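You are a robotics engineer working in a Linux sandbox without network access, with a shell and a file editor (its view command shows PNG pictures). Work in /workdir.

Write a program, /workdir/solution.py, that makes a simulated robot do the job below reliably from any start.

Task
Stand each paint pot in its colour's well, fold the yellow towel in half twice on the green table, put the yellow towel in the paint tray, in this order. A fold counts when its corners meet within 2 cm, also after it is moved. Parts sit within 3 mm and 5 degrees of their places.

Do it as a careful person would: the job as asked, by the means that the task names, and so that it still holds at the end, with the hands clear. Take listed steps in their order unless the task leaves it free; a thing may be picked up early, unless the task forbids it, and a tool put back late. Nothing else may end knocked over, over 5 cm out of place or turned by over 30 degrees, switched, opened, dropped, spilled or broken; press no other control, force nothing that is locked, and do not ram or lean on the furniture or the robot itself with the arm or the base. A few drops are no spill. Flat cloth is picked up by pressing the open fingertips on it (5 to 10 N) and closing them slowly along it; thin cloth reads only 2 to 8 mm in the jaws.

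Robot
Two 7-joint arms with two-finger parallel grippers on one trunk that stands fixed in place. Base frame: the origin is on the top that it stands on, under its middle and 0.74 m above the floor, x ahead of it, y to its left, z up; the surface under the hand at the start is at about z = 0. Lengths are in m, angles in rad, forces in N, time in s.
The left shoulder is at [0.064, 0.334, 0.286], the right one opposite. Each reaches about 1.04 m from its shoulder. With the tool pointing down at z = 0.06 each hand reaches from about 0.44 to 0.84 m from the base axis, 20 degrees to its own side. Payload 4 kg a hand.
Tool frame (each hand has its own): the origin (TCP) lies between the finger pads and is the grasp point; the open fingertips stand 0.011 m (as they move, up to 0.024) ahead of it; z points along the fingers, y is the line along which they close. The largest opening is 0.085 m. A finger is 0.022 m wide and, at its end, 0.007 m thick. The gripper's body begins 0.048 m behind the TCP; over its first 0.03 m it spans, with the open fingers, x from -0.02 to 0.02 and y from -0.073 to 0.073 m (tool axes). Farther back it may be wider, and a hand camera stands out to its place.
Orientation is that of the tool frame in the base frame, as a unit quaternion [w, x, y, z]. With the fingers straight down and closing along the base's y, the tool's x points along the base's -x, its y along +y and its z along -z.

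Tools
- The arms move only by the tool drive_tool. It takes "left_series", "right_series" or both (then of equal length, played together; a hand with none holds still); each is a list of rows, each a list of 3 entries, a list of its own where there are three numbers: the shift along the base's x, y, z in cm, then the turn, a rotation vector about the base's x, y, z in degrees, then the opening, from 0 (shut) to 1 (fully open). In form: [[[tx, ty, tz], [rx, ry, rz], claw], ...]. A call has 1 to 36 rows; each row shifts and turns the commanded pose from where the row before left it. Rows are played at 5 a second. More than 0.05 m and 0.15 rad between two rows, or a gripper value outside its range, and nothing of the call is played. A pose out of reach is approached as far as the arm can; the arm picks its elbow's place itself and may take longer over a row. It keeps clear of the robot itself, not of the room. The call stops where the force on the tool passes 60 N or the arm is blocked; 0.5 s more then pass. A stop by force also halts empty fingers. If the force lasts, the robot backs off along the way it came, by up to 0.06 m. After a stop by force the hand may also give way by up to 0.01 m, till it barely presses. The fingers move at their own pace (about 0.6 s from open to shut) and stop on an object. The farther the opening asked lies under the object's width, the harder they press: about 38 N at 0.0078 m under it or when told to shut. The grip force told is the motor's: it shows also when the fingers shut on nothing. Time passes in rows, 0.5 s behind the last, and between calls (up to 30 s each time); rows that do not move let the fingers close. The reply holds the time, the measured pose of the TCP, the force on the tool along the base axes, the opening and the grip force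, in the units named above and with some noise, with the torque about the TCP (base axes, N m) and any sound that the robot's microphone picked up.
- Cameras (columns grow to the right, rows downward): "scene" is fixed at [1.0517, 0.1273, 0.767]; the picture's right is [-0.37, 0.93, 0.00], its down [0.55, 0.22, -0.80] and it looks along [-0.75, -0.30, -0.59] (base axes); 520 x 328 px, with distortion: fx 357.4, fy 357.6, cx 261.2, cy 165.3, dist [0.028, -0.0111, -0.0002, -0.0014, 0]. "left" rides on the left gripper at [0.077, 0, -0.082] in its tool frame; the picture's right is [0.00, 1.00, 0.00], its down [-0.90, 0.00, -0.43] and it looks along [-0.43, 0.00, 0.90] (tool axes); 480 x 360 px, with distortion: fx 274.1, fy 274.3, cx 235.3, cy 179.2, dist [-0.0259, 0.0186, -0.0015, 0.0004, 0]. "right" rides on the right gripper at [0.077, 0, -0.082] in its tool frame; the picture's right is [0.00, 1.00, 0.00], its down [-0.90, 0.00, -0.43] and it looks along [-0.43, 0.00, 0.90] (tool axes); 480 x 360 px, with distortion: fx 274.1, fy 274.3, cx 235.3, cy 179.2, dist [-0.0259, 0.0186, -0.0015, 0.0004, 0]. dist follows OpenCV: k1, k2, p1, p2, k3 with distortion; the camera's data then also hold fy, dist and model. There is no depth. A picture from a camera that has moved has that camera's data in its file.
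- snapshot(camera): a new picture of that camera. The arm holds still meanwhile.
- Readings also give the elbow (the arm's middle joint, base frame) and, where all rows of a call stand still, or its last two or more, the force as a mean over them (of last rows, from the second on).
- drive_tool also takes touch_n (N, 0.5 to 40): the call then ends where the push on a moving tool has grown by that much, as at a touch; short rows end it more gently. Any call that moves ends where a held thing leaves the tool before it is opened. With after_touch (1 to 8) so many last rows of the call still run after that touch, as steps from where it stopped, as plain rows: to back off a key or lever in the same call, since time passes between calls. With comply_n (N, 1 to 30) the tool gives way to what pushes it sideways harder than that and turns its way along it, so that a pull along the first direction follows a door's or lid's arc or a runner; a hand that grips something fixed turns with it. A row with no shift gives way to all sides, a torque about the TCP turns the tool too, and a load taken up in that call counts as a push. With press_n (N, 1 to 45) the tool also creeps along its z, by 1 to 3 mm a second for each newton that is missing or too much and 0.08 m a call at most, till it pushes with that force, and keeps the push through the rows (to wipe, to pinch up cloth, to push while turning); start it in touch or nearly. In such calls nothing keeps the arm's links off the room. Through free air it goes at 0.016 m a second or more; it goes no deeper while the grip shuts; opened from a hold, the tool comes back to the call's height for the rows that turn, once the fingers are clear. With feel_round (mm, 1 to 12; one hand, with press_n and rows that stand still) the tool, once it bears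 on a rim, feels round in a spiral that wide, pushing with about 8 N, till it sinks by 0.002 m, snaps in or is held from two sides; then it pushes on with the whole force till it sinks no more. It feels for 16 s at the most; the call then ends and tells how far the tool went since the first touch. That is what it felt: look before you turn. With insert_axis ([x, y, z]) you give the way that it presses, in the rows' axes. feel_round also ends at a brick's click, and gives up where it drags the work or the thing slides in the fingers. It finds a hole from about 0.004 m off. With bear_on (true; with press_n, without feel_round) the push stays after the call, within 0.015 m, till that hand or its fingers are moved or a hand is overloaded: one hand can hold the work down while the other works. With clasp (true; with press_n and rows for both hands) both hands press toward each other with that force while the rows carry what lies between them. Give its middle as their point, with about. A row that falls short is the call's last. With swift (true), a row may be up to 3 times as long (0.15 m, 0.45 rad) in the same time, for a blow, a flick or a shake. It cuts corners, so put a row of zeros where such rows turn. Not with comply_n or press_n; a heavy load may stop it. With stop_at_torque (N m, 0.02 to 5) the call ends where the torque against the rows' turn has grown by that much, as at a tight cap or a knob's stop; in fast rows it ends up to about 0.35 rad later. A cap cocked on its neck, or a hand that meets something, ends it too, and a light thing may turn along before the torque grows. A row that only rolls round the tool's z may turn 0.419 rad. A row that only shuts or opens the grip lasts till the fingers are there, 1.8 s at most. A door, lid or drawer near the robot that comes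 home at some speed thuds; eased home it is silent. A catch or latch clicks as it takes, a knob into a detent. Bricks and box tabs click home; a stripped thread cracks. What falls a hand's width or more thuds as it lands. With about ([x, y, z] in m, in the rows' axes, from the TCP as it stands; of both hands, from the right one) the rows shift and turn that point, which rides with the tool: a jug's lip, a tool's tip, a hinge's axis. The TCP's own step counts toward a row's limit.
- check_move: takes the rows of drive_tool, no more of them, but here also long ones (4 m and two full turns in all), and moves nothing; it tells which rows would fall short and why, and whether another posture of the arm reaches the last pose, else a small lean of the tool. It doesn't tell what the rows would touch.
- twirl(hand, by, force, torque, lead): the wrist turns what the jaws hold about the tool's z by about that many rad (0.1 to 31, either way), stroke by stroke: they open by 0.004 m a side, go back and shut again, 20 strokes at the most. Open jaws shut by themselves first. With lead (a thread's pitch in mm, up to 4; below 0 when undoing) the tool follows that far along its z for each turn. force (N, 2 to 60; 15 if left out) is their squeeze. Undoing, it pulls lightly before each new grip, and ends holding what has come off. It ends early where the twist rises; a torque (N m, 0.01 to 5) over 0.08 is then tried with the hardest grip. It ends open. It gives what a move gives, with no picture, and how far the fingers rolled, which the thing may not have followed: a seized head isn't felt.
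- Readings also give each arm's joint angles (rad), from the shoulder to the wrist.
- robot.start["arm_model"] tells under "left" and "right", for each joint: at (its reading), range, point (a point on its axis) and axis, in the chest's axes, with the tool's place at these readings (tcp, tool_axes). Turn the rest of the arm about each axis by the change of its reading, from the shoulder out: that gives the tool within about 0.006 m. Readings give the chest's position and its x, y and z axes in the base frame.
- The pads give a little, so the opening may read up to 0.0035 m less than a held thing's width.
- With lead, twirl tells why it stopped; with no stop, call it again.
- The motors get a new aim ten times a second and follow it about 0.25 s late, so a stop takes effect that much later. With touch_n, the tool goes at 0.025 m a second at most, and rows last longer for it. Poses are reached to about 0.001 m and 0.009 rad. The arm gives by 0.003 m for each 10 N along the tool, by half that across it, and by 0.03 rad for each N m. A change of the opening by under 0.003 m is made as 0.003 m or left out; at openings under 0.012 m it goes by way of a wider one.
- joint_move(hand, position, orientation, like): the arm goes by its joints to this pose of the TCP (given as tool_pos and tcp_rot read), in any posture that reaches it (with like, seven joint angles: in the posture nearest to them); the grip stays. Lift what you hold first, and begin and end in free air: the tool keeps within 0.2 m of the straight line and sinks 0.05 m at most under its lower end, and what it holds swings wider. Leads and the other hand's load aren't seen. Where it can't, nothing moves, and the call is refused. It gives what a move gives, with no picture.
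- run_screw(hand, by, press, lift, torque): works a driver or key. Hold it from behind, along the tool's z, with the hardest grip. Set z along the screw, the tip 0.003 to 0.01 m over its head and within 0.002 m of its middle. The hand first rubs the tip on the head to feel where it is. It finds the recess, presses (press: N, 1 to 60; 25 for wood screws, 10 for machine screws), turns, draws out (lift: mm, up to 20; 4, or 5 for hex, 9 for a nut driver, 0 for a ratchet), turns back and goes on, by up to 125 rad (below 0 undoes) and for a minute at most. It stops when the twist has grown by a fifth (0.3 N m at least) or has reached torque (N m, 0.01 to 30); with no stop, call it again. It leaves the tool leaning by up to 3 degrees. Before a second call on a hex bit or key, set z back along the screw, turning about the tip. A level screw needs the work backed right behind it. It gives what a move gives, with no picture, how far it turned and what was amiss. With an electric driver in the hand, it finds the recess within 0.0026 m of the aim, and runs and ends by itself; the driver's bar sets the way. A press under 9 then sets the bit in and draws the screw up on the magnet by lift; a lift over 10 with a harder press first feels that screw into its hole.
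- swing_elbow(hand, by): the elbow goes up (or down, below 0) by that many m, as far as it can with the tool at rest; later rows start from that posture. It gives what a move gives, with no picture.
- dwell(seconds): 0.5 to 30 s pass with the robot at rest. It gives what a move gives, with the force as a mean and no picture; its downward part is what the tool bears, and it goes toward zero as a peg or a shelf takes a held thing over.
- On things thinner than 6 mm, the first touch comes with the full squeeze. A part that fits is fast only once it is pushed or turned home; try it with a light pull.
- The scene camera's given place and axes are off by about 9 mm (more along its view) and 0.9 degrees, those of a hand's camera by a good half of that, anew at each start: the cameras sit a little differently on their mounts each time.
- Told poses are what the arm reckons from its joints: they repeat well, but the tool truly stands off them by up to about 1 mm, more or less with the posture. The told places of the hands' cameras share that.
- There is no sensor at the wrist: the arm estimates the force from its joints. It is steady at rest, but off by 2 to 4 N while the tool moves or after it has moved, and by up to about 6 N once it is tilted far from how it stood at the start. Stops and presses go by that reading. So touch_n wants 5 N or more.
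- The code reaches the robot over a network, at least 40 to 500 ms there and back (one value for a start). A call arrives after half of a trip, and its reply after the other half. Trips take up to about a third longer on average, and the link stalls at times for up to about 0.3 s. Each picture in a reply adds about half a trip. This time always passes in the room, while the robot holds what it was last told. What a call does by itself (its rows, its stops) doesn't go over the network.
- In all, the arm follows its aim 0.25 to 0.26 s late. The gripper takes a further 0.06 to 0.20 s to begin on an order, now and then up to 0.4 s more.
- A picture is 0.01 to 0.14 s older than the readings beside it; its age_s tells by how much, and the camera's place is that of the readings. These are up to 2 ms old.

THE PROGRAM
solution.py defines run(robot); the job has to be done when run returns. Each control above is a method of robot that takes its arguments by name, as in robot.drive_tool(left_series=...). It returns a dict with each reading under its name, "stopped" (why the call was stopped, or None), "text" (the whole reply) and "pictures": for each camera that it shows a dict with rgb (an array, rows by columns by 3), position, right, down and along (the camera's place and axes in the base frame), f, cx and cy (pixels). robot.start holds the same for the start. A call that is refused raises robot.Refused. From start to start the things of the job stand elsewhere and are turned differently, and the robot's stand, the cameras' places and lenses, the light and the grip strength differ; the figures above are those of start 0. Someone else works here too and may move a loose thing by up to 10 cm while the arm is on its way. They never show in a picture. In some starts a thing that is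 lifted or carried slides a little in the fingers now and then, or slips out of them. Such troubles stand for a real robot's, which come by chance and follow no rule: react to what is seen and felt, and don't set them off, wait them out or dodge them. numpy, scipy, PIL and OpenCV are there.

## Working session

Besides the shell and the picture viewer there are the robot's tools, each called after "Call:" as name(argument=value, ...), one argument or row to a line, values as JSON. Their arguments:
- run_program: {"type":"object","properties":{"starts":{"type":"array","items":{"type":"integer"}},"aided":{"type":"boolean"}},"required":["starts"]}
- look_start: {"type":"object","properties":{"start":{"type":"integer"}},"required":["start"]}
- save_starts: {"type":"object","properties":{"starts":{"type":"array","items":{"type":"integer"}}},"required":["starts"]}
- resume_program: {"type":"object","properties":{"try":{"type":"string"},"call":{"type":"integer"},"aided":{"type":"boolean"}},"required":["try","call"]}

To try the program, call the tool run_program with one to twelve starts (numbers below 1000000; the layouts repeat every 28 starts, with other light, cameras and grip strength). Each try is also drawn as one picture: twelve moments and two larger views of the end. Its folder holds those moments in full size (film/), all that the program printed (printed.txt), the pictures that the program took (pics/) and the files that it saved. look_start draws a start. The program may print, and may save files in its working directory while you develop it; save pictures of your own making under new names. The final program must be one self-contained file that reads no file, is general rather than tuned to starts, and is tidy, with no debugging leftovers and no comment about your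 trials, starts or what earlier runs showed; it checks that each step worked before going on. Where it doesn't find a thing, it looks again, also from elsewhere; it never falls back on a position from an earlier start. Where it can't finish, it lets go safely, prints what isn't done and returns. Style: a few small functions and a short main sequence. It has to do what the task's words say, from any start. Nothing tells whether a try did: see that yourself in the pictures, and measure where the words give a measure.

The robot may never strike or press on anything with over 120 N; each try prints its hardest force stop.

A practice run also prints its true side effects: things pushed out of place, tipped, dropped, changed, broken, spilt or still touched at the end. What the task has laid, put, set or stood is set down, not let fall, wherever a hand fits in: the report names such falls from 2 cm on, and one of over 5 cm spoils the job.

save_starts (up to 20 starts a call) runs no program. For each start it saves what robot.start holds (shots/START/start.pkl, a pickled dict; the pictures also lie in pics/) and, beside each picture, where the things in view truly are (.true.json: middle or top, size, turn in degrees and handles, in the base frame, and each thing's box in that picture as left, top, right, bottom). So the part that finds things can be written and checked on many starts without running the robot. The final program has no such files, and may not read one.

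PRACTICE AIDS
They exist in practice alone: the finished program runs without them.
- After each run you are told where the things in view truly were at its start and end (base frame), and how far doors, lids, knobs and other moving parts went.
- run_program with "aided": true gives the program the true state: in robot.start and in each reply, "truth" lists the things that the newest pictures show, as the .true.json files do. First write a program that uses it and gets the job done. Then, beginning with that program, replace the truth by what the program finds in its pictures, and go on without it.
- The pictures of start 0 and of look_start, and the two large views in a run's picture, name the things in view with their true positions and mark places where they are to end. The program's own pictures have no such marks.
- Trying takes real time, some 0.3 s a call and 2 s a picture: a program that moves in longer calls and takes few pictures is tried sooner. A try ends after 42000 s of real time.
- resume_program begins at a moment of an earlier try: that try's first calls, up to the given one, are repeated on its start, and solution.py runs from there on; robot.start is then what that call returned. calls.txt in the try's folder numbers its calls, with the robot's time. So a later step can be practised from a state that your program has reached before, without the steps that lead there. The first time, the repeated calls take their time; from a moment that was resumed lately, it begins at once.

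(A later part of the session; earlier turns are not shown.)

```bash
cd /workdir; cat dev/p2_vision.py
```

```text
# ---------------------------------------------------------------- pictures

# A colour is [log red/green, log green/blue, log brightness], balanced so that the table has TABLE_COLOUR.
TABLE_COLOUR, WOOD_COLOUR = np.array([-0.31, 0.10, 0.0]), np.array([0.11, 0.30, 0.6])
CLOTH_YELLOW, CLOTH_WHITE = np.array([0.08, 0.72, 0.4]), np.array([0.0, 0.03, 0.5])
UP = np.array([0.0, 0.0, 1.0])


def raised(xy, z):
    xy = np.asarray(xy, float)
    return np.concatenate([xy, np.broadcast_to(z, xy.shape[:-1])[..., None]], -1)


def colour_gap(a, b):
    return np.sqrt((a - b) ** 2 @ np.float32([1, 1, 0.09]))


def is_green(colours):
    return distance(colours[..., :2], TABLE_COLOUR[:2]) < 0.13


def is_yellow(colours):
    return (colours[..., 0] > -0.11) & (colours[..., 1] > 0.4)


def largest_patch(mask):
    labels, _ = ndimage.label(mask)
    return ndimage.binary_fill_holes(labels == 1 + np.argmax(np.bincount(labels.ravel(), minlength=2)[1:]))


def crossing(eye_a, a, eye_b, b):
    """By how much two lines of sight miss each other, and the point between them."""
    rays = unit(np.array([a - eye_a, b - eye_b]))
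    lengths = np.linalg.lstsq(np.c_[rays[0], -rays[1]], eye_b - eye_a, rcond=1e-2)[0]
    ends = np.array([eye_a, eye_b]) + lengths[:, None] * rays
    return distance(*ends), ends.mean(0)


class Picture:
    """A picture with its camera; mount corrects the camera's told place (m) and axes (rad), in its own axes."""

    def __init__(self, data, mount=np.zeros(6), hidden=(), balance=(0, 0, 5)):
        self.data, self.rgb = data, data["rgb"].astype(np.float32)
        self.focal, self.centre = np.array([data["f"], data["fy"]]), np.array([data["cx"], data["cy"]])
        self.remount(mount)
        light = np.log(cv2.GaussianBlur(self.rgb, (0, 0), 0.6) + 8)
        colours = np.stack([light[..., 0] - light[..., 1], light[..., 1] - light[..., 2], light.max(-1)], -1)
        reddish, yellowish, bright = colours.transpose(2, 0, 1)
        green = (reddish < 0) & (yellowish - reddish > 0.2) & (yellowish + reddish < 0.3) & (bright > 3.9)
        self.balance = np.median(colours[green], 0) - TABLE_COLOUR if green.mean() > 0.05 else np.array(balance)
        self.colours = (colours - self.balance).astype(np.float32)
        self.clear = np.ones(self.rgb.shape[:2], np.float32)
        self.hide(hidden)

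    def remount(self, mount):
        told = np.array([self.data[name] for name in ("right", "down", "along")], float)
        self.axes = Rotation.from_rotvec(mount[3:]).as_matrix() @ told
        self.position = self.data["position"] + mount[:3] @ told
        return self

    def hide(self, bodies):
        """Leaves out what lies behind these convex bodies, each given by its corner points."""
        for points in bodies:
            self.clear[self.shadow(points)] = 0

    def shadow(self, points):
        """The pixels that a convex body covers."""
        mask = np.zeros(self.clear.shape, np.uint8)
        points = points[(points - self.position) @ self.axes[2] > 0.01]
        if len(points) > 2:
            cv2.fillConvexPoly(mask, cv2.convexHull(np.int32(self.pixels(points) * 8)), 1, shift=3)
        return mask > 0

    def pixels(self, points):
        local = (points - self.position) @ self.axes.T
        flat = local[..., :2] / np.maximum(local[..., 2:], 1e-3)
        spread = np.minimum(np.sum(flat ** 2, -1, keepdims=True), 1.6)
        k1, k2, p1, p2, _ = self.data["dist"]
        flat = flat * (1 + k1 * spread + k2 * spread ** 2 + 2 * flat @ [[p2], [p1]]) + spread * [p2, p1]
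        return np.clip(flat * self.focal + self.centre, -1e4, 1e4)

    def on_level(self, pixels, z):
        """Where the rays through these pixels meet the height z."""
        lens = np.array([[self.focal[0], 0, self.centre[0]], [0, self.focal[1], self.centre[1]], [0, 0, 1]])
        flat = cv2.undistortPoints(np.reshape(pixels, (-1, 1, 2)).astype(float), lens, np.array(self.data["dist"]))
        rays = raised(flat.reshape(np.shape(pixels)), 1.0) @ self.axes
        return self.position[:2] + rays[..., :2] * (self.position[2] - z) / np.maximum(-rays[..., 2:], 1e-3)

    @staticmethod
    def read(image, pixels):
        flat = np.float32(pixels).reshape(len(pixels), -1, 2)
        values = cv2.remap(image, flat[..., 0], flat[..., 1], cv2.INTER_LINEAR)
        return values.reshape(pixels.shape[:-1] + image.shape[2:])

    def look_at(self, points):
        """The colours at these points, and whether they are in view."""
        pixels = self.pixels(points)
        return self.read(self.colours, pixels), self.read(self.clear, pixels) > 0.99

    def edge_marks(self, points, tangents, reach):
        """The nearest strong edge across each point's tangent: its pixel, its normal, and if it is in view."""
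        pixels = self.pixels(points)
        normals = left_of(unit(self.pixels(points + 1e-3 * tangents) - pixels))
        steps = np.arange(-reach - 1.5, reach + 1.6, 0.5)
        across = pixels[:, None] + steps[:, None] * normals[:, None]
        profile = self.read(self.rgb, across)
        slopes = profile[:, 4:] - profile[:, :-4]
        strength = np.linalg.norm(slopes - 0.6 * slopes.mean(-1, keepdims=True), axis=-1)
        nearness = np.exp(-0.5 * (steps[3:-3] / reach) ** 2)
        best = np.argmax(strength[:, 1:-1] * nearness, 1) + 1
        before, peak, after = (strength[np.arange(len(best)), best + k] for k in (-1, 0, 1))
        offset = steps[best + 2] + np.clip(0.25 * (before - after) / np.minimum(before + after - 2 * peak, -1e-3),
                                           -0.5, 0.5)
        offset[peak < 5] = np.nan
        return pixels + offset[:, None] * normals, normals, self.read(self.clear, across).min(1) > 0.99


def fit_edges(model, guess, spread, reaches):
    """Fits the numbers of a model to the edges in pictures; also gives the share of edges met, and their count.

    model(numbers) lists a picture, edge points, their tangents and which of them face the camera, for each view."""
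    numbers, guess = np.array(guess, float), np.array(guess, float)
    for reach in reaches:
        marks = []
        for picture, points, tangents, facing in model(numbers):
            pixels, normals, in_view = picture.edge_marks(points, tangents, reach)
            marks.append((pixels, normals, in_view & facing))

        def misses(values):
            return np.concatenate([np.sum((view[0].pixels(view[1][used]) - pixels[used]) * normals[used], -1)
                                   for view, (pixels, normals, used) in zip(model(values), marks)])

        def costs(scaled):
            missed = np.nan_to_num(misses(guess + scaled * spread)) / (0.2 * reach)
            return np.r_[np.sign(missed) * np.sqrt(np.log1p(missed ** 2)), scaled]

        numbers = guess + spread * least_squares(costs, (numbers - guess) / spread, method="lm", max_nfev=150).x
    missed = np.abs(misses(numbers))
    return numbers, np.sum(missed < 1.0) / max(len(missed), 1), len(missed)


def plan_grid(area, step):
    """Points of a rectangle in its own axes."""
    counts = np.round(area.half / step).astype(int)
    return np.mgrid[-counts[0]:counts[0] + 1, -counts[1]:counts[1] + 1].transpose(1, 2, 0) * step


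def best_match(picture, evidence, template, size, z, around, yaws, step):
    """The rectangle of the given half size, near the middle of around, where evidence fits a template best."""
    shape = Rectangle([0, 0], 0, np.add(size, 0.03))
    pattern, found = np.float32(template(plan_grid(shape, step))), []
    for yaw in yaws:
        area = Rectangle(around.middle, yaw, shape.half + around.half)
        grid = plan_grid(area, step)
        colours, seen = picture.look_at(raised(area.world(grid), z))
        scores = cv2.matchTemplate(np.float32(evidence(colours) * seen[..., None]), pattern, cv2.TM_CCORR)
        corner = np.unravel_index(np.argmax(scores), scores.shape)
        middle = grid[tuple(np.add(corner, np.array(pattern.shape[:2]) // 2))]
        found.append((scores.max() / np.abs(pattern).sum(), Rectangle(area.world(middle), wrap(yaw), size)))
    return max(found, key=lambda match: match[0])


# ---------------------------------------------------------------- table, tray and pots

TABLE_HALF, TRAY_HALF, TRAY_TOP, TRAY_FLOOR = (0.34, 0.59), (0.175, 0.136), 0.026, 0.005
WELLS = np.array([[0.038 * (k - 4), -0.101] for k in range(9)])
LABELS, LABEL_HALF, WELL_RADIUS = WELLS * [1, 0] + [0, -0.1275], np.array([0.01395, 0.0064]), 0.0164
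POT_HEIGHT, LID_HEIGHT, LID_RADIUS, BODY_RADIUS, CHAMFER = 0.047, 0.0105, 0.0167, 0.0159, 0.0025


def find_table(picture):
    """The table, its x pointing from the robot's stand to its front edge."""
    def green(colours):
        return np.where(is_green(colours), 1.0, -0.1)[..., None]

    def template(grid):
        return Rectangle([0, 0], 0, TABLE_HALF).depth(grid)[..., None] > 0

    _, rough = best_match(picture, green, template, TABLE_HALF, 0, Rectangle([0.2, 0], 0, [0.5, 0.5]),
                          range(-90, 90, 5), 0.015)
    return best_match(picture, green, template, TABLE_HALF, 0, Rectangle(rough.middle, 0, [0.04, 0.04]),
                      rough.yaw + np.arange(-4, 4.1, 0.5), 0.005)


def find_tray(picture, around, yaws, step, seated):
    """The tray: wood with a row of dark wells, green all round it and nowhere in it; pots may hide the seated wells."""
    def wood_and_green(colours):
        tint = np.exp(-(distance(colours[..., :2], WOOD_COLOUR[:2]) / 0.22) ** 2)
        wood = np.clip(2 * tint, 0, 1) * np.clip((colours[..., 2] - 0.05) / 0.2, 0, 1)
        return np.stack([2 * wood - 1, 2.0 * is_green(colours) - 1], -1)

    def template(grid):
        depth = Rectangle([0, 0], 0, TRAY_HALF).depth(grid)
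        in_well = distance(grid[..., None, :], WELLS).min(-1) < WELL_RADIUS
        hidden = distance(grid[..., None, :], WELLS[list(seated)]).min(-1, initial=1) < 0.025
        return np.stack([np.select([hidden, in_well, depth > 0.05, depth > 0], [0, -3.0, 0.2, 0.7], -0.5),
                         np.select([hidden, depth > 0.05, depth > 0], [0, -0.2, -0.7], 0.7)], -1)

    return best_match(picture, wood_and_green, template, TRAY_HALF, TRAY_TOP, around, yaws, step)


def sides_of(half, count):
    """Points along the four sides of a rectangle about the origin, and their outward normals."""
    normals = np.repeat(direction(np.arange(0, 360, 90)), count, 0)
    return (normals + left_of(normals) * np.tile(np.linspace(-0.7, 0.7, count), 4)[:, None]) * half, normals


def tray_edges(picture, place, seated=()):
    """Outline, labels and empty wells of a tray that stands at [x, y, yaw], and the lids of the pots in it."""
    tray, ring = Rectangle(place[:2], place[2], TRAY_HALF), direction(np.arange(0, 360, 15))
    label, label_normals = sides_of(LABEL_HALF, 3)
    shapes = [(*sides_of(tray.half, 16), TRAY_TOP)] + [(middle + label, label_normals, TRAY_TOP) for middle in LABELS]
    shapes += [(well + LID_RADIUS * ring[3::6], ring[3::6], TRAY_FLOOR + POT_HEIGHT) if number in seated
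               else (well + WELL_RADIUS * ring, ring, TRAY_TOP) for number, well in enumerate(WELLS)]
    points = np.vstack([raised(tray.world(xy), z) for xy, _, z in shapes])
    normals = raised(np.vstack([normals for _, normals, _ in shapes]) @ tray.axes, 0)
    sight = picture.position - points
    facing = (np.sum(sight * normals, -1) < 0) | (np.arange(len(points)) >= len(shapes[0][0]))
    for rise in (0.009, 0.018, 0.026):
        passing = tray.local(points + sight * rise / sight[:, 2:])
        facing &= (distance(passing[:, None], WELLS[list(seated)]).min(1, initial=1) > 0.02) | (points[:, 2] > TRAY_TOP)
    return picture, points, np.cross(UP, normals), facing


class Pot:
    """A pot's middle and its axis, which points from the foot to the lid."""

    def __init__(self, middle, axis=UP):
        self.middle, self.axis = np.array(middle, float), unit(np.array(axis, float))
        self.across = unit(np.cross(self.axis, [0.6, 0.48, 0.64]))

    def ring(self, count):
        turns = direction(np.arange(count) * 360 / count)
        return turns @ [self.across, np.cross(self.axis, self.across)]

    def rim(self, height, radius, outward):
        return self.middle + (height - POT_HEIGHT / 2) * self.axis + radius * outward

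    def hull(self, margin=0.0):
        return np.vstack([self.rim(height, radius + margin, self.ring(16)) for height, radius in (
            (-margin, BODY_RADIUS), (POT_HEIGHT - LID_HEIGHT, LID_RADIUS), (POT_HEIGHT + margin, LID_RADIUS))])

    def balls(self):
        return balls_along(self.rim(0.012, 0, 0), self.rim(0.035, 0, 0), 2, 0.02)

    def edges(self, picture, hidden_below=-1.0, steepest=2.5):
        """The rims of lid and foot, and the two sides of lid and body as the camera sees them."""
        ring, eye = self.ring(36), picture.position - self.middle
        above, level = eye @ self.axis, np.cross(np.cross(self.axis, eye), self.axis)
        side_on, lean = abs(above) < steepest * np.linalg.norm(level), BODY_RADIUS / max(np.linalg.norm(level), 0.02)
        near_side = (ring @ eye > LID_RADIUS) & side_on
        sideways = np.sqrt(1 - lean ** 2) * np.cross(self.axis, unit(level))
        sides = [self.rim(height, BODY_RADIUS if height < 0.035 else LID_RADIUS, lean * unit(level) + way * sideways)
                 for way in (1, -1) for height in (*np.linspace(0.005, 0.029, 7), 0.04, 0.042, 0.044)]
        points = np.vstack([self.rim(POT_HEIGHT, LID_RADIUS, ring), self.rim(POT_HEIGHT - LID_HEIGHT, LID_RADIUS, ring),
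                            self.rim(CHAMFER, BODY_RADIUS, ring), sides])
        facing = np.r_[near_side | (above > POT_HEIGHT / 2), near_side, near_side | (above < -POT_HEIGHT / 2),
                       np.full(len(sides), side_on)]
        tangents = np.vstack([np.cross(self.axis, ring)] * 3 + [np.tile(self.axis, (len(sides), 1))])
        return picture, points, tangents, facing & (points[:, 2] > hidden_below)


def upright(xy):
    return Pot(raised(xy, POT_HEIGHT / 2))


def pot_masks(picture, palette):
    """For each pot the pixels of its colour: all of them, and those that wood or towel explain less well."""
    shades = [palette, palette * [0.6, 0.6, 1], palette * [0.62, 0.62, 1] - [0.03, 0, 0.5], palette - [0, 0, 0.6]]

    def gaps_to(colours):
        return np.array([colour_gap(picture.colours, np.float32(colour)) for colour in colours])

    gaps = np.min([gaps_to(shade) for shade in shades], 0)
    ground = gaps_to([TABLE_COLOUR, TABLE_COLOUR - [0, 0, 0.6], CLOTH_WHITE]).min(0)
    loose = (gaps == gaps.min(0)) & (gaps < np.minimum(ground, 0.4)) & (picture.clear > 0)
    strict = loose & (gaps < gaps_to([WOOD_COLOUR, WOOD_COLOUR - [0, 0, 0.5], CLOTH_YELLOW]).min(0) - 0.03)
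    return np.stack([loose, strict], 1)


def overlap(picture, masks, pot):
    """How well a pot's outline covers the pixels of its colour round about, from 0 to 1."""
    outline, nearby = picture.shadow(pot.hull()), picture.shadow(pot.hull(0.012))
    in_view = outline & (picture.clear > 0)
    return max(np.sum(mask & outline) / max(np.sum(in_view | (mask & nearby)), 0.7 * outline.sum(), 1)
               for mask in masks)


def colour_patches(picture, masks, table):
    """Middles of the patches in the masks that lie on the table and are about as large as a pot."""
    patches = []
    for mask in masks:
        solid = cv2.morphologyEx(cv2.morphologyEx(np.uint8(mask), cv2.MORPH_CLOSE, None), cv2.MORPH_OPEN, None)
        _, _, stats, centres = cv2.connectedComponentsWithStats(solid)
        middles = raised(picture.on_level(centres, POT_HEIGHT / 2), POT_HEIGHT / 2)
        sizes = stats[:, cv2.CC_STAT_AREA] * (distance(middles, picture.position) / picture.focal[0]) ** 2
        patches += [middle for middle in middles[(sizes > 0.0005) & (sizes < 0.004) & (table.depth(middles) > -0.06)]
                    if all(distance(middle, known) > 0.006 for known in patches)]
    return patches


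def fit_pot(views, make, guess, spread, play=0.008, hidden_below=-1.0):
    """Fits make(numbers), a pot, to pictures with their masks; gives a score from 0 to 1 and the pot."""
    scale = views[0][0].focal[0] / distance(make(np.array(guess)).middle, views[0][0].position)
    numbers, share, count = fit_edges(lambda values: [make(values).edges(view[0], hidden_below) for view in views],
                                      guess, np.array(spread), np.maximum(np.array([play, 0.003, 0.001]) * scale, 2))
    return share * (count > 15) * np.mean([overlap(*view, make(numbers)) for view in views]), make(numbers)


def best_of(matches):
    return max([(0.0, None), *matches], key=lambda match: match[0])


def standing_pot(picture, masks, table):
    return best_of(fit_pot([(picture, masks)], upright, middle[:2], [0.01] * 2)
                   for middle in colour_patches(picture, masks, table))


def fallen_pot(views, middle):
    """The pot near middle, in whichever way it lies, that two views show."""
    def turned_from(axis):
        start = Pot(middle, axis)
        return lambda numbers: Pot(middle + numbers[:3], axis + numbers[3:] @ start.ring(4)[:2])

    return best_of(fit_pot(views, turned_from(axis), np.zeros(5), [0.008] * 3 + [0.3] * 2)
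                   for axis in [UP, -UP, *raised(direction(np.arange(0, 360, 30)), 0)])
```

```bash
cd /workdir; cat dev/p3_pots.py
```

```text
# ---------------------------------------------------------------- looking about

CAMERA, SIGHT = np.array([0.077, 0.0, -0.082]), np.array([-0.29, 0.0, 0.957])
BALL = unit(np.array([p for p in np.ndindex(3, 3, 3) if p != (1, 1, 1)]) - 1.0)


def view_pose(arms, hand, xy, height, twist=None):
    """The cost and pose for seeing xy from a height, with the last joint near twist; (inf, None) without one."""
    poses = np.array([pose_at(xy, 0, yaw, tilt) for yaw in range(0, 360, 15) for tilt in (0, 12, -12, 25, -25, 38, 50)])
    axes = tool_axes(poses)
    sight = axes @ SIGHT
    poses[:, :3] += sight * height / sight[:, 2:] - axes @ CAMERA
    if twist is None:
        twist = arms.twist(hand, arms.pose(hand))
    costs = np.abs(poses[:, 4]) / 12 + np.abs(arms.twist(hand, poses) - twist) / 60
    costs[arms.room(hand, poses, 1.0, other=arms.rest_pose(other_hand(hand))) < 0.006] = np.inf
    return (costs.min(), poses[np.argmin(costs)]) if np.isfinite(costs.min()) else (np.inf, None)


class Eyes:
    """Looks through the cameras and keeps what they have shown of the tray and the pots."""

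    def __init__(self, arms):
        self.arms = arms
        self.mounts = {camera: np.zeros(6) for camera in HANDS + ("scene",)}
        self.balance = {camera: (0, 0, 5) for camera in self.mounts}
        self.tray = self.palette = None
        self.pots, self.seated = {}, set()
        self.hand = HANDS[0]

    def robot_parts(self, camera):
        """Convex bodies for the parts of the robot that may stand in a camera's way."""
        arms, balls, fingers = self.arms, [TRUNK], []
        for hand in HANDS:
            pose, half = arms.pose(hand), arms.gap(hand) / 2
            own = arm_balls(hand, pose, arms.opening[hand], np.array(arms.reading[hand + "_elbow"]))
            balls.append(own[21:] if hand == camera else own)
            tip = finger_length(2 * half / FULL_GAP) + 0.001
            boxes = (0.012, [half - 0.0005, half + 0.011], [-0.02, tip]), (0.02, [half, 0.075], [-0.06, -0.012])
            fingers += [carried(pose, np.array([[x, side * y, z] for x in (-wide, wide) for y in ys for z in zs]))
                        for side in (1, -1) for wide, ys, zs in boxes]
        return fingers + [ball[:3] + ball[3] * BALL for ball in np.vstack(balls)]

    def picture(self, camera):
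        data = self.arms.robot.snapshot(camera=camera)["pictures"][camera]
        picture = Picture(data, self.mounts[camera], self.robot_parts(camera), self.balance[camera])
        self.balance[camera] = picture.balance
        return picture

    def look(self, xy, height, hands=HANDS, twist=None):
        """A hand camera's picture of a place, or None where no hand gets a view of it."""
        views = [(*view_pose(self.arms, hand, xy, height, twist), hand) for hand in hands]
        for _, pose, hand in sorted(views, key=lambda view: view[0] + (view[2] != self.hand)):
            if pose is not None and not self.arms.go(hand, pose, 1.0):
                self.hand = hand
                return self.picture(hand)
        return None

    def find_workplace(self):
        """Finds table and tray roughly in the scene camera's picture."""
        for attempt in range(3):
            picture = self.picture("scene")
            table_score, self.arms.table = find_table(picture)
            tray_score, self.tray = find_tray(picture, Rectangle(self.arms.table.middle, 0, [0.5, 0.5]),
                                              range(0, 360, 5), 0.006, self.seated)
            self.note_towel(picture)
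            if table_score > 0.25 and tray_score > 0.4 - 0.1 * attempt:
                return
            self.arms.rest(HANDS[attempt % 2])
        raise GiveUp("the green table with the paint tray was not found")

    def tray_in(self, picture):
        """The share of the tray's edges that a picture shows, and the place where they fit best."""
        around = Rectangle(self.tray.middle, 0, [0.11, 0.11])
        trays = [find_tray(picture, around, self.tray.yaw + flip + np.arange(-12, 13, 1.5), 0.002, self.seated)[1]
                 for flip in (0, 180)]
        fits = [fit_edges(lambda numbers: [tray_edges(picture, numbers, self.seated)], tray.place(),
                          np.array([0.01, 0.01, 3]), (5, 3)) for tray in trays + [self.tray]]
        return best_of((share * (count > 90), place) for place, share, count in fits)

    def calibrate(self):
        """Measures the tray, the table's front edge and how the hand cameras sit; False if the tray was not seen."""
        views, guesses = [], [self.tray.place()]
        for hand in sorted(HANDS, key=lambda hand: distance(SHOULDER[hand][:2], self.tray.middle)):
            for twist, along in ((0, 0.02), (-110, -0.04), (110, 0.09)):
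                picture = self.look(self.tray.world([along, -0.06]), 0.33, [hand], twist)
                share, place = (0, None) if picture is None else self.tray_in(picture)
                if picture is not None:
                    views.append((hand, picture))
                if share > 0.3:
                    self.tray = Rectangle(place[:2], place[2], TRAY_HALF)
        pictures = [picture for _, picture in views]

        def model(numbers):
            mounts = dict(zip(HANDS, numbers[3:].reshape(2, 6)))
            return [tray_edges(picture.remount(mounts[hand]), numbers[:3], self.seated) for hand, picture in views]

        guesses += [np.r_[self.tray.world(slip * (WELLS[1] - WELLS[0])), self.tray.yaw] for slip in (0, -1, 1)]
        spread = np.r_[0.01, 0.01, 2, np.tile([0.001, 0.001] + [0.0015] * 4, 2)]
        fits = [fit_edges(model, np.r_[guess, np.zeros(12)], spread, (10, 7, 5, 3, 2, 2)) for guess in guesses if views]
        share, numbers = best_of((share, numbers) for numbers, share, _ in fits)
        if share < 0.6:
            return False
        model(numbers)
        self.tray = Rectangle(numbers[:2], numbers[2], TRAY_HALF)
        self.mounts.update(zip(HANDS, numbers[3:].reshape(2, 6)))
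        if self.palette is None:
            self.read_labels(pictures)
        self.measure_front_edge(pictures)
        return True

    def survey(self):
        """Finds table, tray and towel, and the pots that are in view meanwhile."""
        for attempt in range(3):
            if attempt or self.tray is None:
                self.find_workplace()
            if self.calibrate():
                break
        else:
            raise GiveUp("the hand cameras did not find the paint tray")
        heap = self.arms.things["towel"]
        picture = self.look(heap[:, :2].mean(0), 0.4) if len(heap) else None
        if picture is not None:
            self.note_towel(picture)
            self.note_pots(picture)

    def read_labels(self, pictures):
        points = raised(self.tray.world(LABELS[:, None] + [[-0.007, 0], [0, 0], [0.007, 0]]), TRAY_TOP)
        colours, seen = map(np.array, zip(*[picture.look_at(points) for picture in pictures]))
        if not seen.any((0, 2)).all():
            raise GiveUp("not all the wells' colours could be seen")
        self.palette = np.array([np.median(colours[:, k][seen[:, k]], 0) for k in range(len(WELLS))])

    def measure_front_edge(self, pictures):
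        """Shifts and turns the table to where the green ends in these pictures."""
        table, ends = self.arms.table, []
        grid = np.mgrid[-0.5:0.5:0.01, -0.07:0.07:0.001].transpose(1, 2, 0)[..., ::-1] + [TABLE_HALF[0], 0]
        for picture in pictures:
            colours, seen = picture.look_at(raised(table.world(grid), 0))
            green = ndimage.binary_opening(is_green(colours) & seen, np.ones((1, 6)))
            last = grid.shape[1] - 1 - np.argmax(green[:, ::-1], 1)
            ends += [grid[row, k] for row, k in enumerate(last) if k < grid.shape[1] - 8 and seen[row, k:k + 8].all()]
        if len(ends) > 20:
            x, y = np.transpose(ends)
            slope, shift = least_squares(lambda line: line[0] * y + line[1] - x, [0, np.median(x)], loss="cauchy",
                                         f_scale=0.002).x
            self.arms.table = Rectangle(table.world([shift + 0.001 - TABLE_HALF[0], 0]),
                                        table.yaw - np.degrees(slope), TABLE_HALF)

    def follow_tray(self, picture):
        """Measures the tray anew in a close picture; False if it is no longer where it stood."""
        place, share, count = fit_edges(lambda numbers: [tray_edges(picture, numbers, self.seated)], self.tray.place(),
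                                        np.array([0.004, 0.004, 0.3]), (9, 4, 2))
        found = share > 0.5 and count > 20
        if found:
            self.tray = Rectangle(place[:2], place[2], TRAY_HALF)
            for number in self.seated:
                self.keep(number, self.well(number))
        return found

    def well(self, number):
        """A pot as it stands in its well."""
        return Pot(raised(self.tray.world(WELLS[number]), TRAY_FLOOR + POT_HEIGHT / 2))

    def note_towel(self, picture):
        """Keeps the hands off the heap that the towel lies in."""
        grid = self.arms.table.world(plan_grid(self.arms.table, 0.003))
        colours, seen = picture.look_at(raised(grid, 0.025))
        yellow = is_yellow(colours) & seen & (self.tray.depth(grid) < 0)
        heap = largest_patch(ndimage.binary_closing(yellow, iterations=4))
        depth = ndimage.distance_transform_edt(heap)[::8, ::8] * 0.003
        radii = np.minimum(0.02 + 0.7 * depth[depth > 0], 0.085)
        self.arms.things["towel"] = np.c_[raised(grid[::8, ::8][depth > 0], 0), radii]

    def masks(self, picture):
        """The pots' colours in a picture, without the label and the well that share each."""
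        masks = pot_masks(picture, self.palette)
        for number, (label, well) in enumerate(zip(LABELS, WELLS)):
            shapes = [Rectangle(label, 0, LABEL_HALF + 0.002).corners()]
            if number not in self.seated:
                shapes.append(well + (WELL_RADIUS + 0.002) * direction(np.arange(0, 360, 30)))
            for shape in shapes:
                masks[number][:, picture.shadow(raised(self.tray.world(shape), TRAY_TOP))] = False
        return masks

    def keep(self, number, pot):
        """Notes where a pot is, or with None that it is not known."""
        self.pots.pop(number, None), self.arms.things.pop(number, None)
        if pot is not None:
            self.pots[number], self.arms.things[number] = pot, pot.balls()

    def fallen(self):
        """The known pots that do not stand on the table."""
        return {number for number, pot in self.pots.items() if pot.axis[2] < 0.95 or self.tray.depth(pot.middle) > 0
                or pot.middle[2] > POT_HEIGHT / 2 + 0.006}

    def confirm(self, number, picture):
        """True if a close picture shows the standing pot, which is then measured in it with its neighbours."""
        if number in self.note_pots(picture):
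            return True
        score, pot = fit_pot([(picture, self.masks(picture)[number])], upright, self.pots[number].middle[:2],
                             [0.004] * 2, 0.005)
        self.keep(number, pot)
        return score > 0.35

    def check_seated(self, numbers, picture):
        """Counts these pots as seated where a picture shows them in their wells; True if all are."""
        self.seated.update(numbers)
        self.follow_tray(picture)
        masks = self.masks(picture)
        for number in numbers:
            well = self.well(number)
            score, pot = fit_pot([(picture, masks[number])], lambda shift: Pot(well.middle + raised(shift, 0)), [0, 0],
                                 [0.004] * 2, 0.004, POT_HEIGHT)
            self.keep(number, well)
            if score < 0.25 or distance(pot.middle, well.middle) > 0.003:
                self.seated.remove(number)
                self.keep(number, None)
        return self.seated.issuperset(numbers)

    def note_pots(self, picture):
        """Notes the pots that stand on the table in a picture; gives their numbers."""
        masks, found = self.masks(picture), []
        for number in set(range(len(WELLS))) - self.seated - self.fallen():
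            score, pot = standing_pot(picture, masks[number], self.arms.table)
            if score > 0.45 and self.tray.depth(pot.middle) < 0:
                self.keep(number, pot)
                found.append(number)
        return found

    def inspect(self, number, xy):
        """Measures a pot that may have fallen over near xy from two sides; None if it is not there."""
        first = self.look(xy, 0.24)
        if first is None or not colour_patches(first, self.masks(first)[number], self.arms.table):
            return None
        twist = self.arms.twist(self.hand, self.arms.pose(self.hand))
        second = self.look(xy, 0.24, [self.hand], twist - np.copysign(120, twist)) or first
        views = [(picture, self.masks(picture)[number]) for picture in (first, second)]
        patches = [colour_patches(*view, self.arms.table) for view in views]
        crossings = sorted((crossing(first.position, a, second.position, b) for a in patches[0] for b in patches[1]),
                           key=lambda pair: pair[0])
        score, pot = best_of(fallen_pot(views, middle) for miss, middle in crossings[:3]
                             if miss < 0.012 and -0.01 < middle[2] < 0.11)
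        return pot if score > 0.35 else None

    def found_in_wells(self, numbers):
        picture = self.look(self.tray.world(WELLS[numbers].mean(0)), 0.23 + 0.015 * len(numbers))
        return picture is not None and self.check_seated(numbers, picture)

    def search(self, number, near=None):
        """Looks for a pot near where it was, then where the scene camera shows its colour, then all over the table."""
        self.keep(number, None)
        if near is not None and not (self.tray.depth(near) > 0 and self.found_in_wells([number])):
            self.keep(number, self.inspect(number, near))
        if number in self.pots:
            return
        scene, table = self.picture("scene"), self.arms.table
        hints = [middle[:2] for middle in colour_patches(scene, pot_masks(scene, self.palette)[number], table)
                 if self.tray.depth(middle) < 0.0]
        places = table.world(list(product((0.22, 0.0, -0.2), (-0.45, -0.15, 0.15, 0.45))))
        places += self.arms.random.uniform(-0.03, 0.03, places.shape)
        suspects = []
        for xy in hints[:3] + sorted(places, key=lambda xy: 0 if near is None else distance(xy, near)):
            picture = self.look(xy, 0.34)
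            if picture is not None:
                if number in self.note_pots(picture):
                    return
                masks = self.masks(picture)[number]
                suspects += [(overlap(picture, masks, Pot(middle)), middle[:2])
                             for middle in colour_patches(picture, masks, table)]
        self.found_in_wells([number])
        for _, xy in sorted(suspects, key=lambda suspect: -suspect[0])[:4]:
            if number not in self.pots:
                self.keep(number, self.inspect(number, xy))


# ---------------------------------------------------------------- the pots

POT_OPENING, POT_GRIP, CARRY_HEIGHT = 0.62, 0.3, 0.062
Move = namedtuple("Move", "cost hand take put target")


def holding_poses(pot, yaws):
    """Poses that hold a pot by its lid, and for each how far the hand leans against the pot's axis."""
    yaws, against = [grid.ravel() for grid in np.meshgrid(yaws, np.arange(-168, 181, 12))]
    tilts = wrap(against + np.degrees(np.arctan2(direction(yaws) @ pot.axis[:2], pot.axis[2])))
    poses = np.c_[np.tile(pot.rim(POT_HEIGHT - LID_HEIGHT / 2, 0, 0), (len(yaws), 1)), yaws, tilts, 0 * yaws]
    poses[:, :3] -= 0.01 * tool_axes(poses)[..., 2]
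    lowest = pot.hull()[:, 2].min() + 0.004 + direction(np.abs(tilts)) @ [TIP, 0.011]
    poses[:, 2] = np.maximum(poses[:, 2], lowest)
    return poses[np.abs(tilts) <= 61], against[np.abs(tilts) <= 61]


def holds(arms, number, pot, yaws=None):
    """The best way to hold a pot at a place, as (cost, pose), for each hand and lean against the pot's axis."""
    if yaws is None:
        yaws = np.arange(0, 360, 15) if abs(pot.axis[2]) > 0.99 else heading(pot.axis) + np.array([0, 180])
    (poses, against), best = holding_poses(pot, yaws), {}
    for hand in HANDS:
        resting = arms.rest_pose(other_hand(hand))
        room = np.min([arms.room(hand, poses + [0, 0, rise, 0, 0, 0], POT_OPENING, [number], resting)
                       for rise in (0, 0.03, CARRY_HEIGHT)], 0)
        costs = (np.abs(poses[:, 4]) / 12 + 400 * np.maximum(0.012 - room, 0) + np.abs(arms.twist(hand, poses)) / 90
                 + distance(poses[:, :2], SHOULDER[hand][:2]))
        for k in sorted(np.flatnonzero(room > 0.001), key=lambda k: -costs[k]):
            best[hand, against[k]] = costs[k], poses[k]
    return best


def transfer(takes, puts, target):
    """The cheapest move that takes and puts with the same grip."""
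    return min((Move(takes[key][0] + puts[key][0], key[0], takes[key][1], puts[key][1], target)
                for key in takes if key in puts), key=lambda move: move.cost, default=None)


def free_spots(arms, eyes, number):
    """Places on the table with room for a pot, the nearest to it first."""
    spots = arms.table.world(plan_grid(arms.table, 0.05).reshape(-1, 2))
    others = np.vstack([TRUNK] + [balls for name, balls in arms.things.items() if name != number])
    clear = ball_gap(raised(raised(spots, 0.02), 0.02)[:, None], others) > 0.035
    spots = spots[clear & (arms.table.depth(spots) > 0.07) & (eyes.tray.depth(spots) < -0.06)]
    return spots[np.argsort(distance(spots, eyes.pots[number].middle[:2]))]


def plan_move(arms, eyes, number):
    """Into the well if one grip can do that, else upright to a handier spot, else laid so that it can be stood up."""
    pot, well = eyes.pots[number], eyes.well(number)
    takes, at_well = holds(arms, number, pot), holds(arms, number, well, eyes.tray.yaw + np.array([0, 180]))
    direct = transfer(takes, at_well, well) if pot.axis[2] > 0.9 else None
    if direct or not takes:
        return direct

    def by_way_of(stops, onward):
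        ways = []
        for stop in stops:
            there = holds(arms, number, stop)
            first = transfer(takes, there, stop)
            second = first and transfer(there, onward(stop), None)
            if second:
                ways.append(first._replace(cost=first.cost + second.cost + 10 * distance(stop.middle, pot.middle)))
            if len(ways) == 8:
                break
        return min(ways, key=lambda way: way.cost, default=None)

    spots = free_spots(arms, eyes, number)
    return by_way_of((upright(spot) for spot in spots), lambda stop: at_well) or by_way_of(
        (Pot(raised(spot, LID_RADIUS), axis) for spot in spots[:20] for axis in raised(direction(np.r_[:360:45]), 0)),
        lambda stop: holds(arms, number, upright(stop.middle[:2])))


def in_hand(pot, pose):
    axes = tool_axes(pose)
    return Pot((pot.middle - pose[:3]) @ axes, pot.axis @ axes)


def held_at(held, pose):
    axes = tool_axes(pose)
    return Pot(pose[:3] + axes @ held.middle, axes @ held.axis)


def pose_for(held, target, near):
    """The pose close to near that brings a held pot onto target."""
    turn = Rotation.align_vectors([target.axis], [held_at(held, near).axis])[0].as_matrix()
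    pose = np.r_[near[:3], tool_angles(turn @ tool_axes(near), near[3])]
    pose[:3] += target.middle - held_at(held, pose).middle
    return pose


def measure_held(picture, held, pose):
    """How the pot sits in the hand now; it may have slid or turned between the pads."""
    lid, down = held.rim(POT_HEIGHT - LID_HEIGHT / 2, 0, 0), -tool_axes(pose)[2]
    scale = picture.focal[0] / distance(held_at(held, pose).middle, picture.position)

    def slid(numbers):
        turn = Rotation.from_rotvec(raised(numbers[3:], 0)).as_matrix()
        return Pot(lid + turn @ (held.middle - lid) + numbers[:3], turn @ held.axis)

    def fit(guess, spread, play):
        reaches = np.maximum(np.array([play, 0.003, 0.001]) * scale, 2)
        numbers, share, count = fit_edges(lambda values: [held_at(slid(values), pose).edges(picture, steepest=6)],
                                          guess, np.array(spread), reaches)
        return share * count, slid(numbers)

    score, pot = fit(np.zeros(5), [0.0007] * 3 + [0.01] * 2, 0.002)
    other_score, other = best_of(fit(np.r_[drop * down, 0, turn], [0.002, 0.001, 0.003, 0.04, 0.08], 0.003)
                                 for drop in (0, 0.004, 0.008, -0.004) for turn in (0, -0.2, 0.2))
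    return other if other_score > 1.2 * score else pot


def holding_pot(arms, hand):
    return 0.0275 < arms.gap(hand) < 0.038


def let_go(arms, hand):
    arms.load.pop(hand, None)
    arms.grip({hand: POT_OPENING})
    arms.move(hand, lifted(arms.pose(hand), CARRY_HEIGHT), step=0.03)


def set_down(arms, hand):
    """Lowers a pot that the hand still holds till it touches something, and lets go."""
    if holding_pot(arms, hand):
        arms.move(hand, at_height(arms.pose(hand), 0.02), step=0.005, touch_n=10)
    let_go(arms, hand)


def reach_pot(arms, eyes, number):
    """Brings an open hand over a pot and makes sure that it is there; gives the planned move, or None."""
    for _ in range(4):
        if number not in eyes.pots:
            eyes.search(number)
        move = plan_move(arms, eyes, number) if number in eyes.pots.keys() - eyes.seated else None
        if move is None or arms.go(move.hand, lifted(move.take, CARRY_HEIGHT), POT_OPENING, 0.12):
            return None
        expected, eyes.hand = eyes.pots[number].middle, move.hand
        if number in eyes.fallen():
            return move
        if not eyes.confirm(number, eyes.picture(move.hand)):
            eyes.search(number, expected[:2])
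            continue
        shift = eyes.pots[number].middle - expected
        move.take[:3] += shift
        if np.linalg.norm(shift) < 0.015 and arms.room(move.hand, move.take, None, [number], False)[0] > -0.003:
            return move
    return None


def lower_pot(arms, hand, goal, height):
    """Lines the pot up at a height over goal and lowers it till it touches; True if it came all the way down."""
    arms.move(hand, lifted(goal, height + 0.02), lifted(goal, height + 0.001), step=0.03)
    arms.move(hand, lifted(goal, height))
    arms.move(hand, lifted(goal, -0.003), step=0.005, touch_n=10)
    return arms.pose(hand)[2] - goal[2] < 0.007


def put_pot(arms, eyes, number, move, gripped):
    """Carries the held pot to the move's target and sets it down; False if it is not there in the end."""
    hand, target = move.hand, move.target
    into_well = eyes.tray.depth(target.middle) > 0
    hovers = [lifted(move.put, CARRY_HEIGHT) + np.r_[aside * into_well * eyes.tray.axes[1], 0, 0, 0, 0]
              for aside in (0.055, -0.055, 0)]
    hover = next((pose for pose in hovers if arms.room(hand, pose)[0] > 0), hovers[-1])
    for attempt in range(3):
        if arms.travel(hand, hover, lowest=hover[2]) or not holding_pot(arms, hand):
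            return False
        picture = eyes.picture(hand)
        held = measure_held(picture, gripped, arms.pose(hand))
        picture.hide([held_at(held, arms.pose(hand)).hull(0.003)])
        if into_well:
            if not eyes.follow_tray(picture):
                return False
            target = eyes.well(number)
        goal = pose_for(held, target, move.put)
        down = lower_pot(arms, hand, goal, TRAY_TOP if into_well else 0.01)
        if into_well and attempt and not down and holding_pot(arms, hand):
            arms.play({hand: np.array([arms.pose(hand)] * 3)}, press_n=8, feel_round=3, insert_axis=[0, 0, -1])
            down = arms.pose(hand)[2] - goal[2] < 0.007
        if down and holding_pot(arms, hand):
            let_go(arms, hand)
            eyes.keep(number, target)
            if into_well:
                eyes.check_seated([number], eyes.picture(hand))
            elif number in eyes.fallen():
                eyes.search(number, target.middle[:2])
            return number in eyes.seated or not into_well
    return False


def move_pot(arms, eyes, number):
    """Moves a pot one step towards its well; False if that did not work."""
    move = reach_pot(arms, eyes, number)
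    if move is None:
        return False
    hand, pot = move.hand, eyes.pots[number]
    arms.move(hand, lifted(move.take, 0.03), step=0.02)
    arms.move(hand, move.take, step=0.005, touch_n=10)
    if distance(arms.pose(hand)[:3], move.take[:3]) < 0.006:
        arms.grip({hand: POT_GRIP})
    taken_at = arms.pose(hand)
    if holding_pot(arms, hand):
        held = in_hand(pot, taken_at)
        held.middle[1] = held.axis[1] = 0
        arms.load[hand] = held.balls()
        eyes.keep(number, None)
        if put_pot(arms, eyes, number, move, held):
            return True
    astray = holding_pot(arms, hand)
    if astray:
        arms.travel(hand, lifted(taken_at, 0.02), lowest=taken_at[2] + CARRY_HEIGHT)
    set_down(arms, hand)
    near = arms.pose(hand)[:2]
    if astray:
        eyes.survey()
    eyes.search(number, near)
    return False


def fill_wells(arms, eyes):
    """Stands every pot in its well, starting at the robot's end of the row."""
    effort = np.zeros(len(WELLS))
    while True:
        if len(eyes.seated) == len(WELLS):
            eyes.found_in_wells([5, 6, 7, 8])
            eyes.found_in_wells([0, 1, 2, 3, 4])
        waiting = [number for number in range(len(WELLS)) if number not in eyes.seated]
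        if not waiting:
            return
        number = min(waiting, key=lambda k: int(effort[k]))
        if effort[number] >= 4:
            raise GiveUp(f"{len(waiting)} of the pots could not be stood in their wells")
        effort[number] += 0.15 if move_pot(arms, eyes, number) else 0.5
```

```bash
cd /workdir; cat dev/fakep.py
```

```text
"""kinematic stand-in with a crude renderer and pots that can be carried"""
import sys,pickle,json,numpy as np,os,importlib.util,cv2,time
from scipy.spatial.transform import Rotation as Rot
NAMES='black green teal blue purple pink red orange yellow'.split()
RGB=np.array([[60,62,68],[90,175,70],[50,190,200],[55,90,200],[150,70,185],[245,165,205],[215,60,60],[245,135,60],[240,210,45]],float)
class Fake:
    class Refused(Exception): pass
    def __init__(s,n,m,seed=0):
        s.m=m; s.start=pickle.load(open(f'/workdir/shots/{n}/start.pkl','rb')); s.truth0=json.load(open(f'/workdir/shots/{n}/pics/000_scene.true.json'))['things']
        s.r={k:v for k,v in s.start.items() if k not in('pictures','arm_model')}; s.rng=np.random.default_rng(seed+n)
        tr=[t for t in s.truth0 if t['name']=='paint tray' and 'centre' in t][0]; s.tray=m.Rectangle(tr['centre'][:2],tr['yaw']-90,m.TRAY_HALF); s.table=m.Rectangle(s.tray.world([-.135,-.31]),s.tray.yaw,m.TABLE_HALF)
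        s.pots={NAMES.index(t['name'].split()[0]):m.upright(t['centre'][:2]) for t in s.truth0 if 'pot' in t['name']}; s.held={}
        s.heap=np.array([t for t in s.truth0 if 'towel' in t['name']][0]['centre'])
        for k in range(9):
            if k not in s.pots: print('no truth for',k); s.pots[k]=m.upright(s.table.world([0.25,-0.5+0.05*k]))
        s.mount={c:np.r_[s.rng.normal(0,0.003,3),s.rng.normal(0,0.005,3)] for c in('left','right','scene')}; s.start['truth']=s.truth(); s.drop=DROP; s.pics=0
    def truth(s): return [t for t in s.truth0 if 'pot' not in t['name']]+[dict(name=NAMES[k]+' paint pot',centre=p.middle.round(4).tolist(),tilt=round(np.degrees(np.arccos(min(p.axis[2],1))))) for k,p in s.pots.items()]
    def pose(s,h):
        w,x,y,z=s.r[h+'_tcp_rot']; return np.r_[s.r[h+'_tool_pos'],s.m.tool_angles(Rot.from_quat([x,y,z,w]).as_matrix(),0)]
    def drive_tool(s,**kw):
        m=s.m; s.r['stopped']=None
        for h in ('left','right'):
            if h+'_series' not in kw: continue
            rows=kw[h+'_series']; assert 1<=len(rows)<=36; s.r['clock']+=len(rows)*0.2/len([k for k in kw if 'series' in k])
            p=np.array(s.r[h+'_tool_pos']);w,x,y,z=s.r[h+'_tcp_rot'];R=Rot.from_quat([x,y,z,w])
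            for i,(t,r,g) in enumerate(rows):
                assert np.linalg.norm(t)<=5 and np.linalg.norm(np.radians(r))<=0.15 and 0<=g<=1,(t,r,g)
                p=p+np.array(t)/100;R=Rot.from_rotvec(r,degrees=True)*R
                x,y,z,w=R.as_quat();s.r[h+'_tool_pos']=p.round(4).tolist();s.r[h+'_tcp_rot']=[w,x,y,z]; pose=s.pose(h)
                if h in s.held:
                    k,held=s.held[h]; s.pots[k]=m.held_at(held,pose); slip=len(rows)>6 and p[2]>0.1 and i>3 and s.rng.random()<s.drop
                    if slip:
                        a=m.raised(m.direction(s.rng.uniform(0,360)),0); s.pots[k]=m.Pot(m.raised(p[:2]+s.rng.normal(0,.02,2),0.017),a); del s.held[h]; s.r['stopped']='the held thing left the tool'; print('DROP',k,s.pots[k].middle,a); break
                    if g>0.42:
                        P=s.pots[k]; P.middle[2]-=P.hull()[:,2].min()-(0.005 if s.tray.depth(P.middle)>0 else 0); del s.held[h]
                elif g<0.38 and s.r[h+'_finger_gap']>0.034:
                    for k,P in s.pots.items():
                        if np.linalg.norm(P.rim(0.042,0,0)-p)<0.025: s.held[h]=(k,m.in_hand(P,pose)); s.held[h][1].middle[1]=0
                s.r[h+'_finger_gap']=0.032 if h in s.held else max(g*0.085,0.0024)
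            q=list(s.r[h+'_joint angles']);q[6]=np.radians(m.wrap(pose[3]-m.Arms.bearing(h,pose)-180))*(1 if h=='right' else -1);q[2]=0;s.r[h+'_joint angles']=q
            s.r[h+'_elbow']=m.posture(h,pose)[0].tolist()
        s.r['clock']+=0.7
        return dict(s.r,pictures={})
    def joint_move(s,hand,**kw): s.r[hand+'_joint angles']=list(s.r[hand+'_joint angles']); s.r[hand+'_joint angles'][2]=0; return dict(s.r)
    def snapshot(s,camera):
        m=s.m; d=dict(s.start['pictures'][camera]); s.pics+=1
        if camera!='scene':
            pose=s.pose(camera); A=m.tool_axes(pose); d.update(position=pose[:3]+A@[0.077,0,-0.082],right=A@[0,1,0],down=A@m.unit(np.array([-.9026,0,-.4305])),along=A@m.unit(np.array([-.4305,0,.9026])))
        pic=m.Picture(d,s.mount[camera]); im=np.zeros_like(d['rgb']); im[:]=(60,55,52)
        def poly(P,c):
            P=P[(P-pic.position)@pic.axes[2]>0.02]
            if len(P)>2: cv2.fillConvexPoly(im,cv2.convexHull(np.int32(pic.pixels(P)*16)),tuple(map(float,c)),cv2.LINE_AA,4)
        G=m.plan_grid(s.table,0.01)
        for i in range(0,68,17):
            for j in range(0,118,20): poly(m.raised(s.table.world(G[i:i+18,j:j+21].reshape(-1,2)),0),(100,140,126))
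        poly(np.vstack([m.raised(s.tray.corners(),z) for z in(0,0.026)]),(215,190,140)); ring=m.direction(np.arange(0,360,10))
        for k in range(9):
            poly(m.raised(s.tray.world(m.Rectangle(m.LABELS[k],0,m.LABEL_HALF).corners()),0.026),RGB[k]); poly(m.raised(s.tray.world(m.WELLS[k]+ring*m.WELL_RADIUS),0.026),(70,50,30))
        s.draw_towel(poly)
        for k,P in sorted(s.pots.items(),key=lambda a:-np.linalg.norm(a[1].middle-pic.position)):
            R=P.ring(36); parts=[(np.vstack([P.rim(z,0.015,R) for z in((0.021 if abs(P.middle[2]-.0285)<.001 else 0),0.037)]),RGB[k]*0.5+35),(np.vstack([P.rim(z,0.017,R) for z in(0.037,0.047)]),RGB[k]*0.6)]
            up=(pic.position-P.middle)@P.axis
            for Q,c in parts[::1 if up>0.0135 else -1]: poly(Q,c)
            if up>0.0235: poly(P.rim(0.047,0.017,R),RGB[k])
            if up<-0.0235: poly(P.rim(0,0.015,R),RGB[k]*0.4+20)
        d['rgb']=cv2.GaussianBlur(im,(0,0),0.6)
        return dict(stopped=None,pictures={camera:d},truth=s.truth())
    def draw_towel(s,poly): poly(np.vstack([s.m.raised(s.heap[:2]+0.1*s.m.direction(np.arange(0,360,10)),0),[[*s.heap[:2],0.06]]]),(200,180,85))
    def dwell(s,seconds): return dict(s.r,pictures={})
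DROP=float(os.environ.get('DROP',0))
if __name__=='__main__':
    for n in sys.argv[1:]:
        d=f'/tmp/fake_start{n}'; os.system(f'rm -rf {d}; mkdir -p {d}'); os.chdir(d); t0=time.time()
        spec=importlib.util.spec_from_file_location('sol','/workdir/solution.py');mod=importlib.util.module_from_spec(spec);spec.loader.exec_module(mod)
        f=Fake(int(n)%28,mod); mod.run(f)
        print(n,'clock %.0f pics %d cpu %.0f'%(f.r['clock'],f.pics,time.time()-t0),'off',[round(1000*float(np.linalg.norm(f.tray.local(f.pots[k].middle)-mod.WELLS[k])),1) for k in range(9)],flush=True)
```

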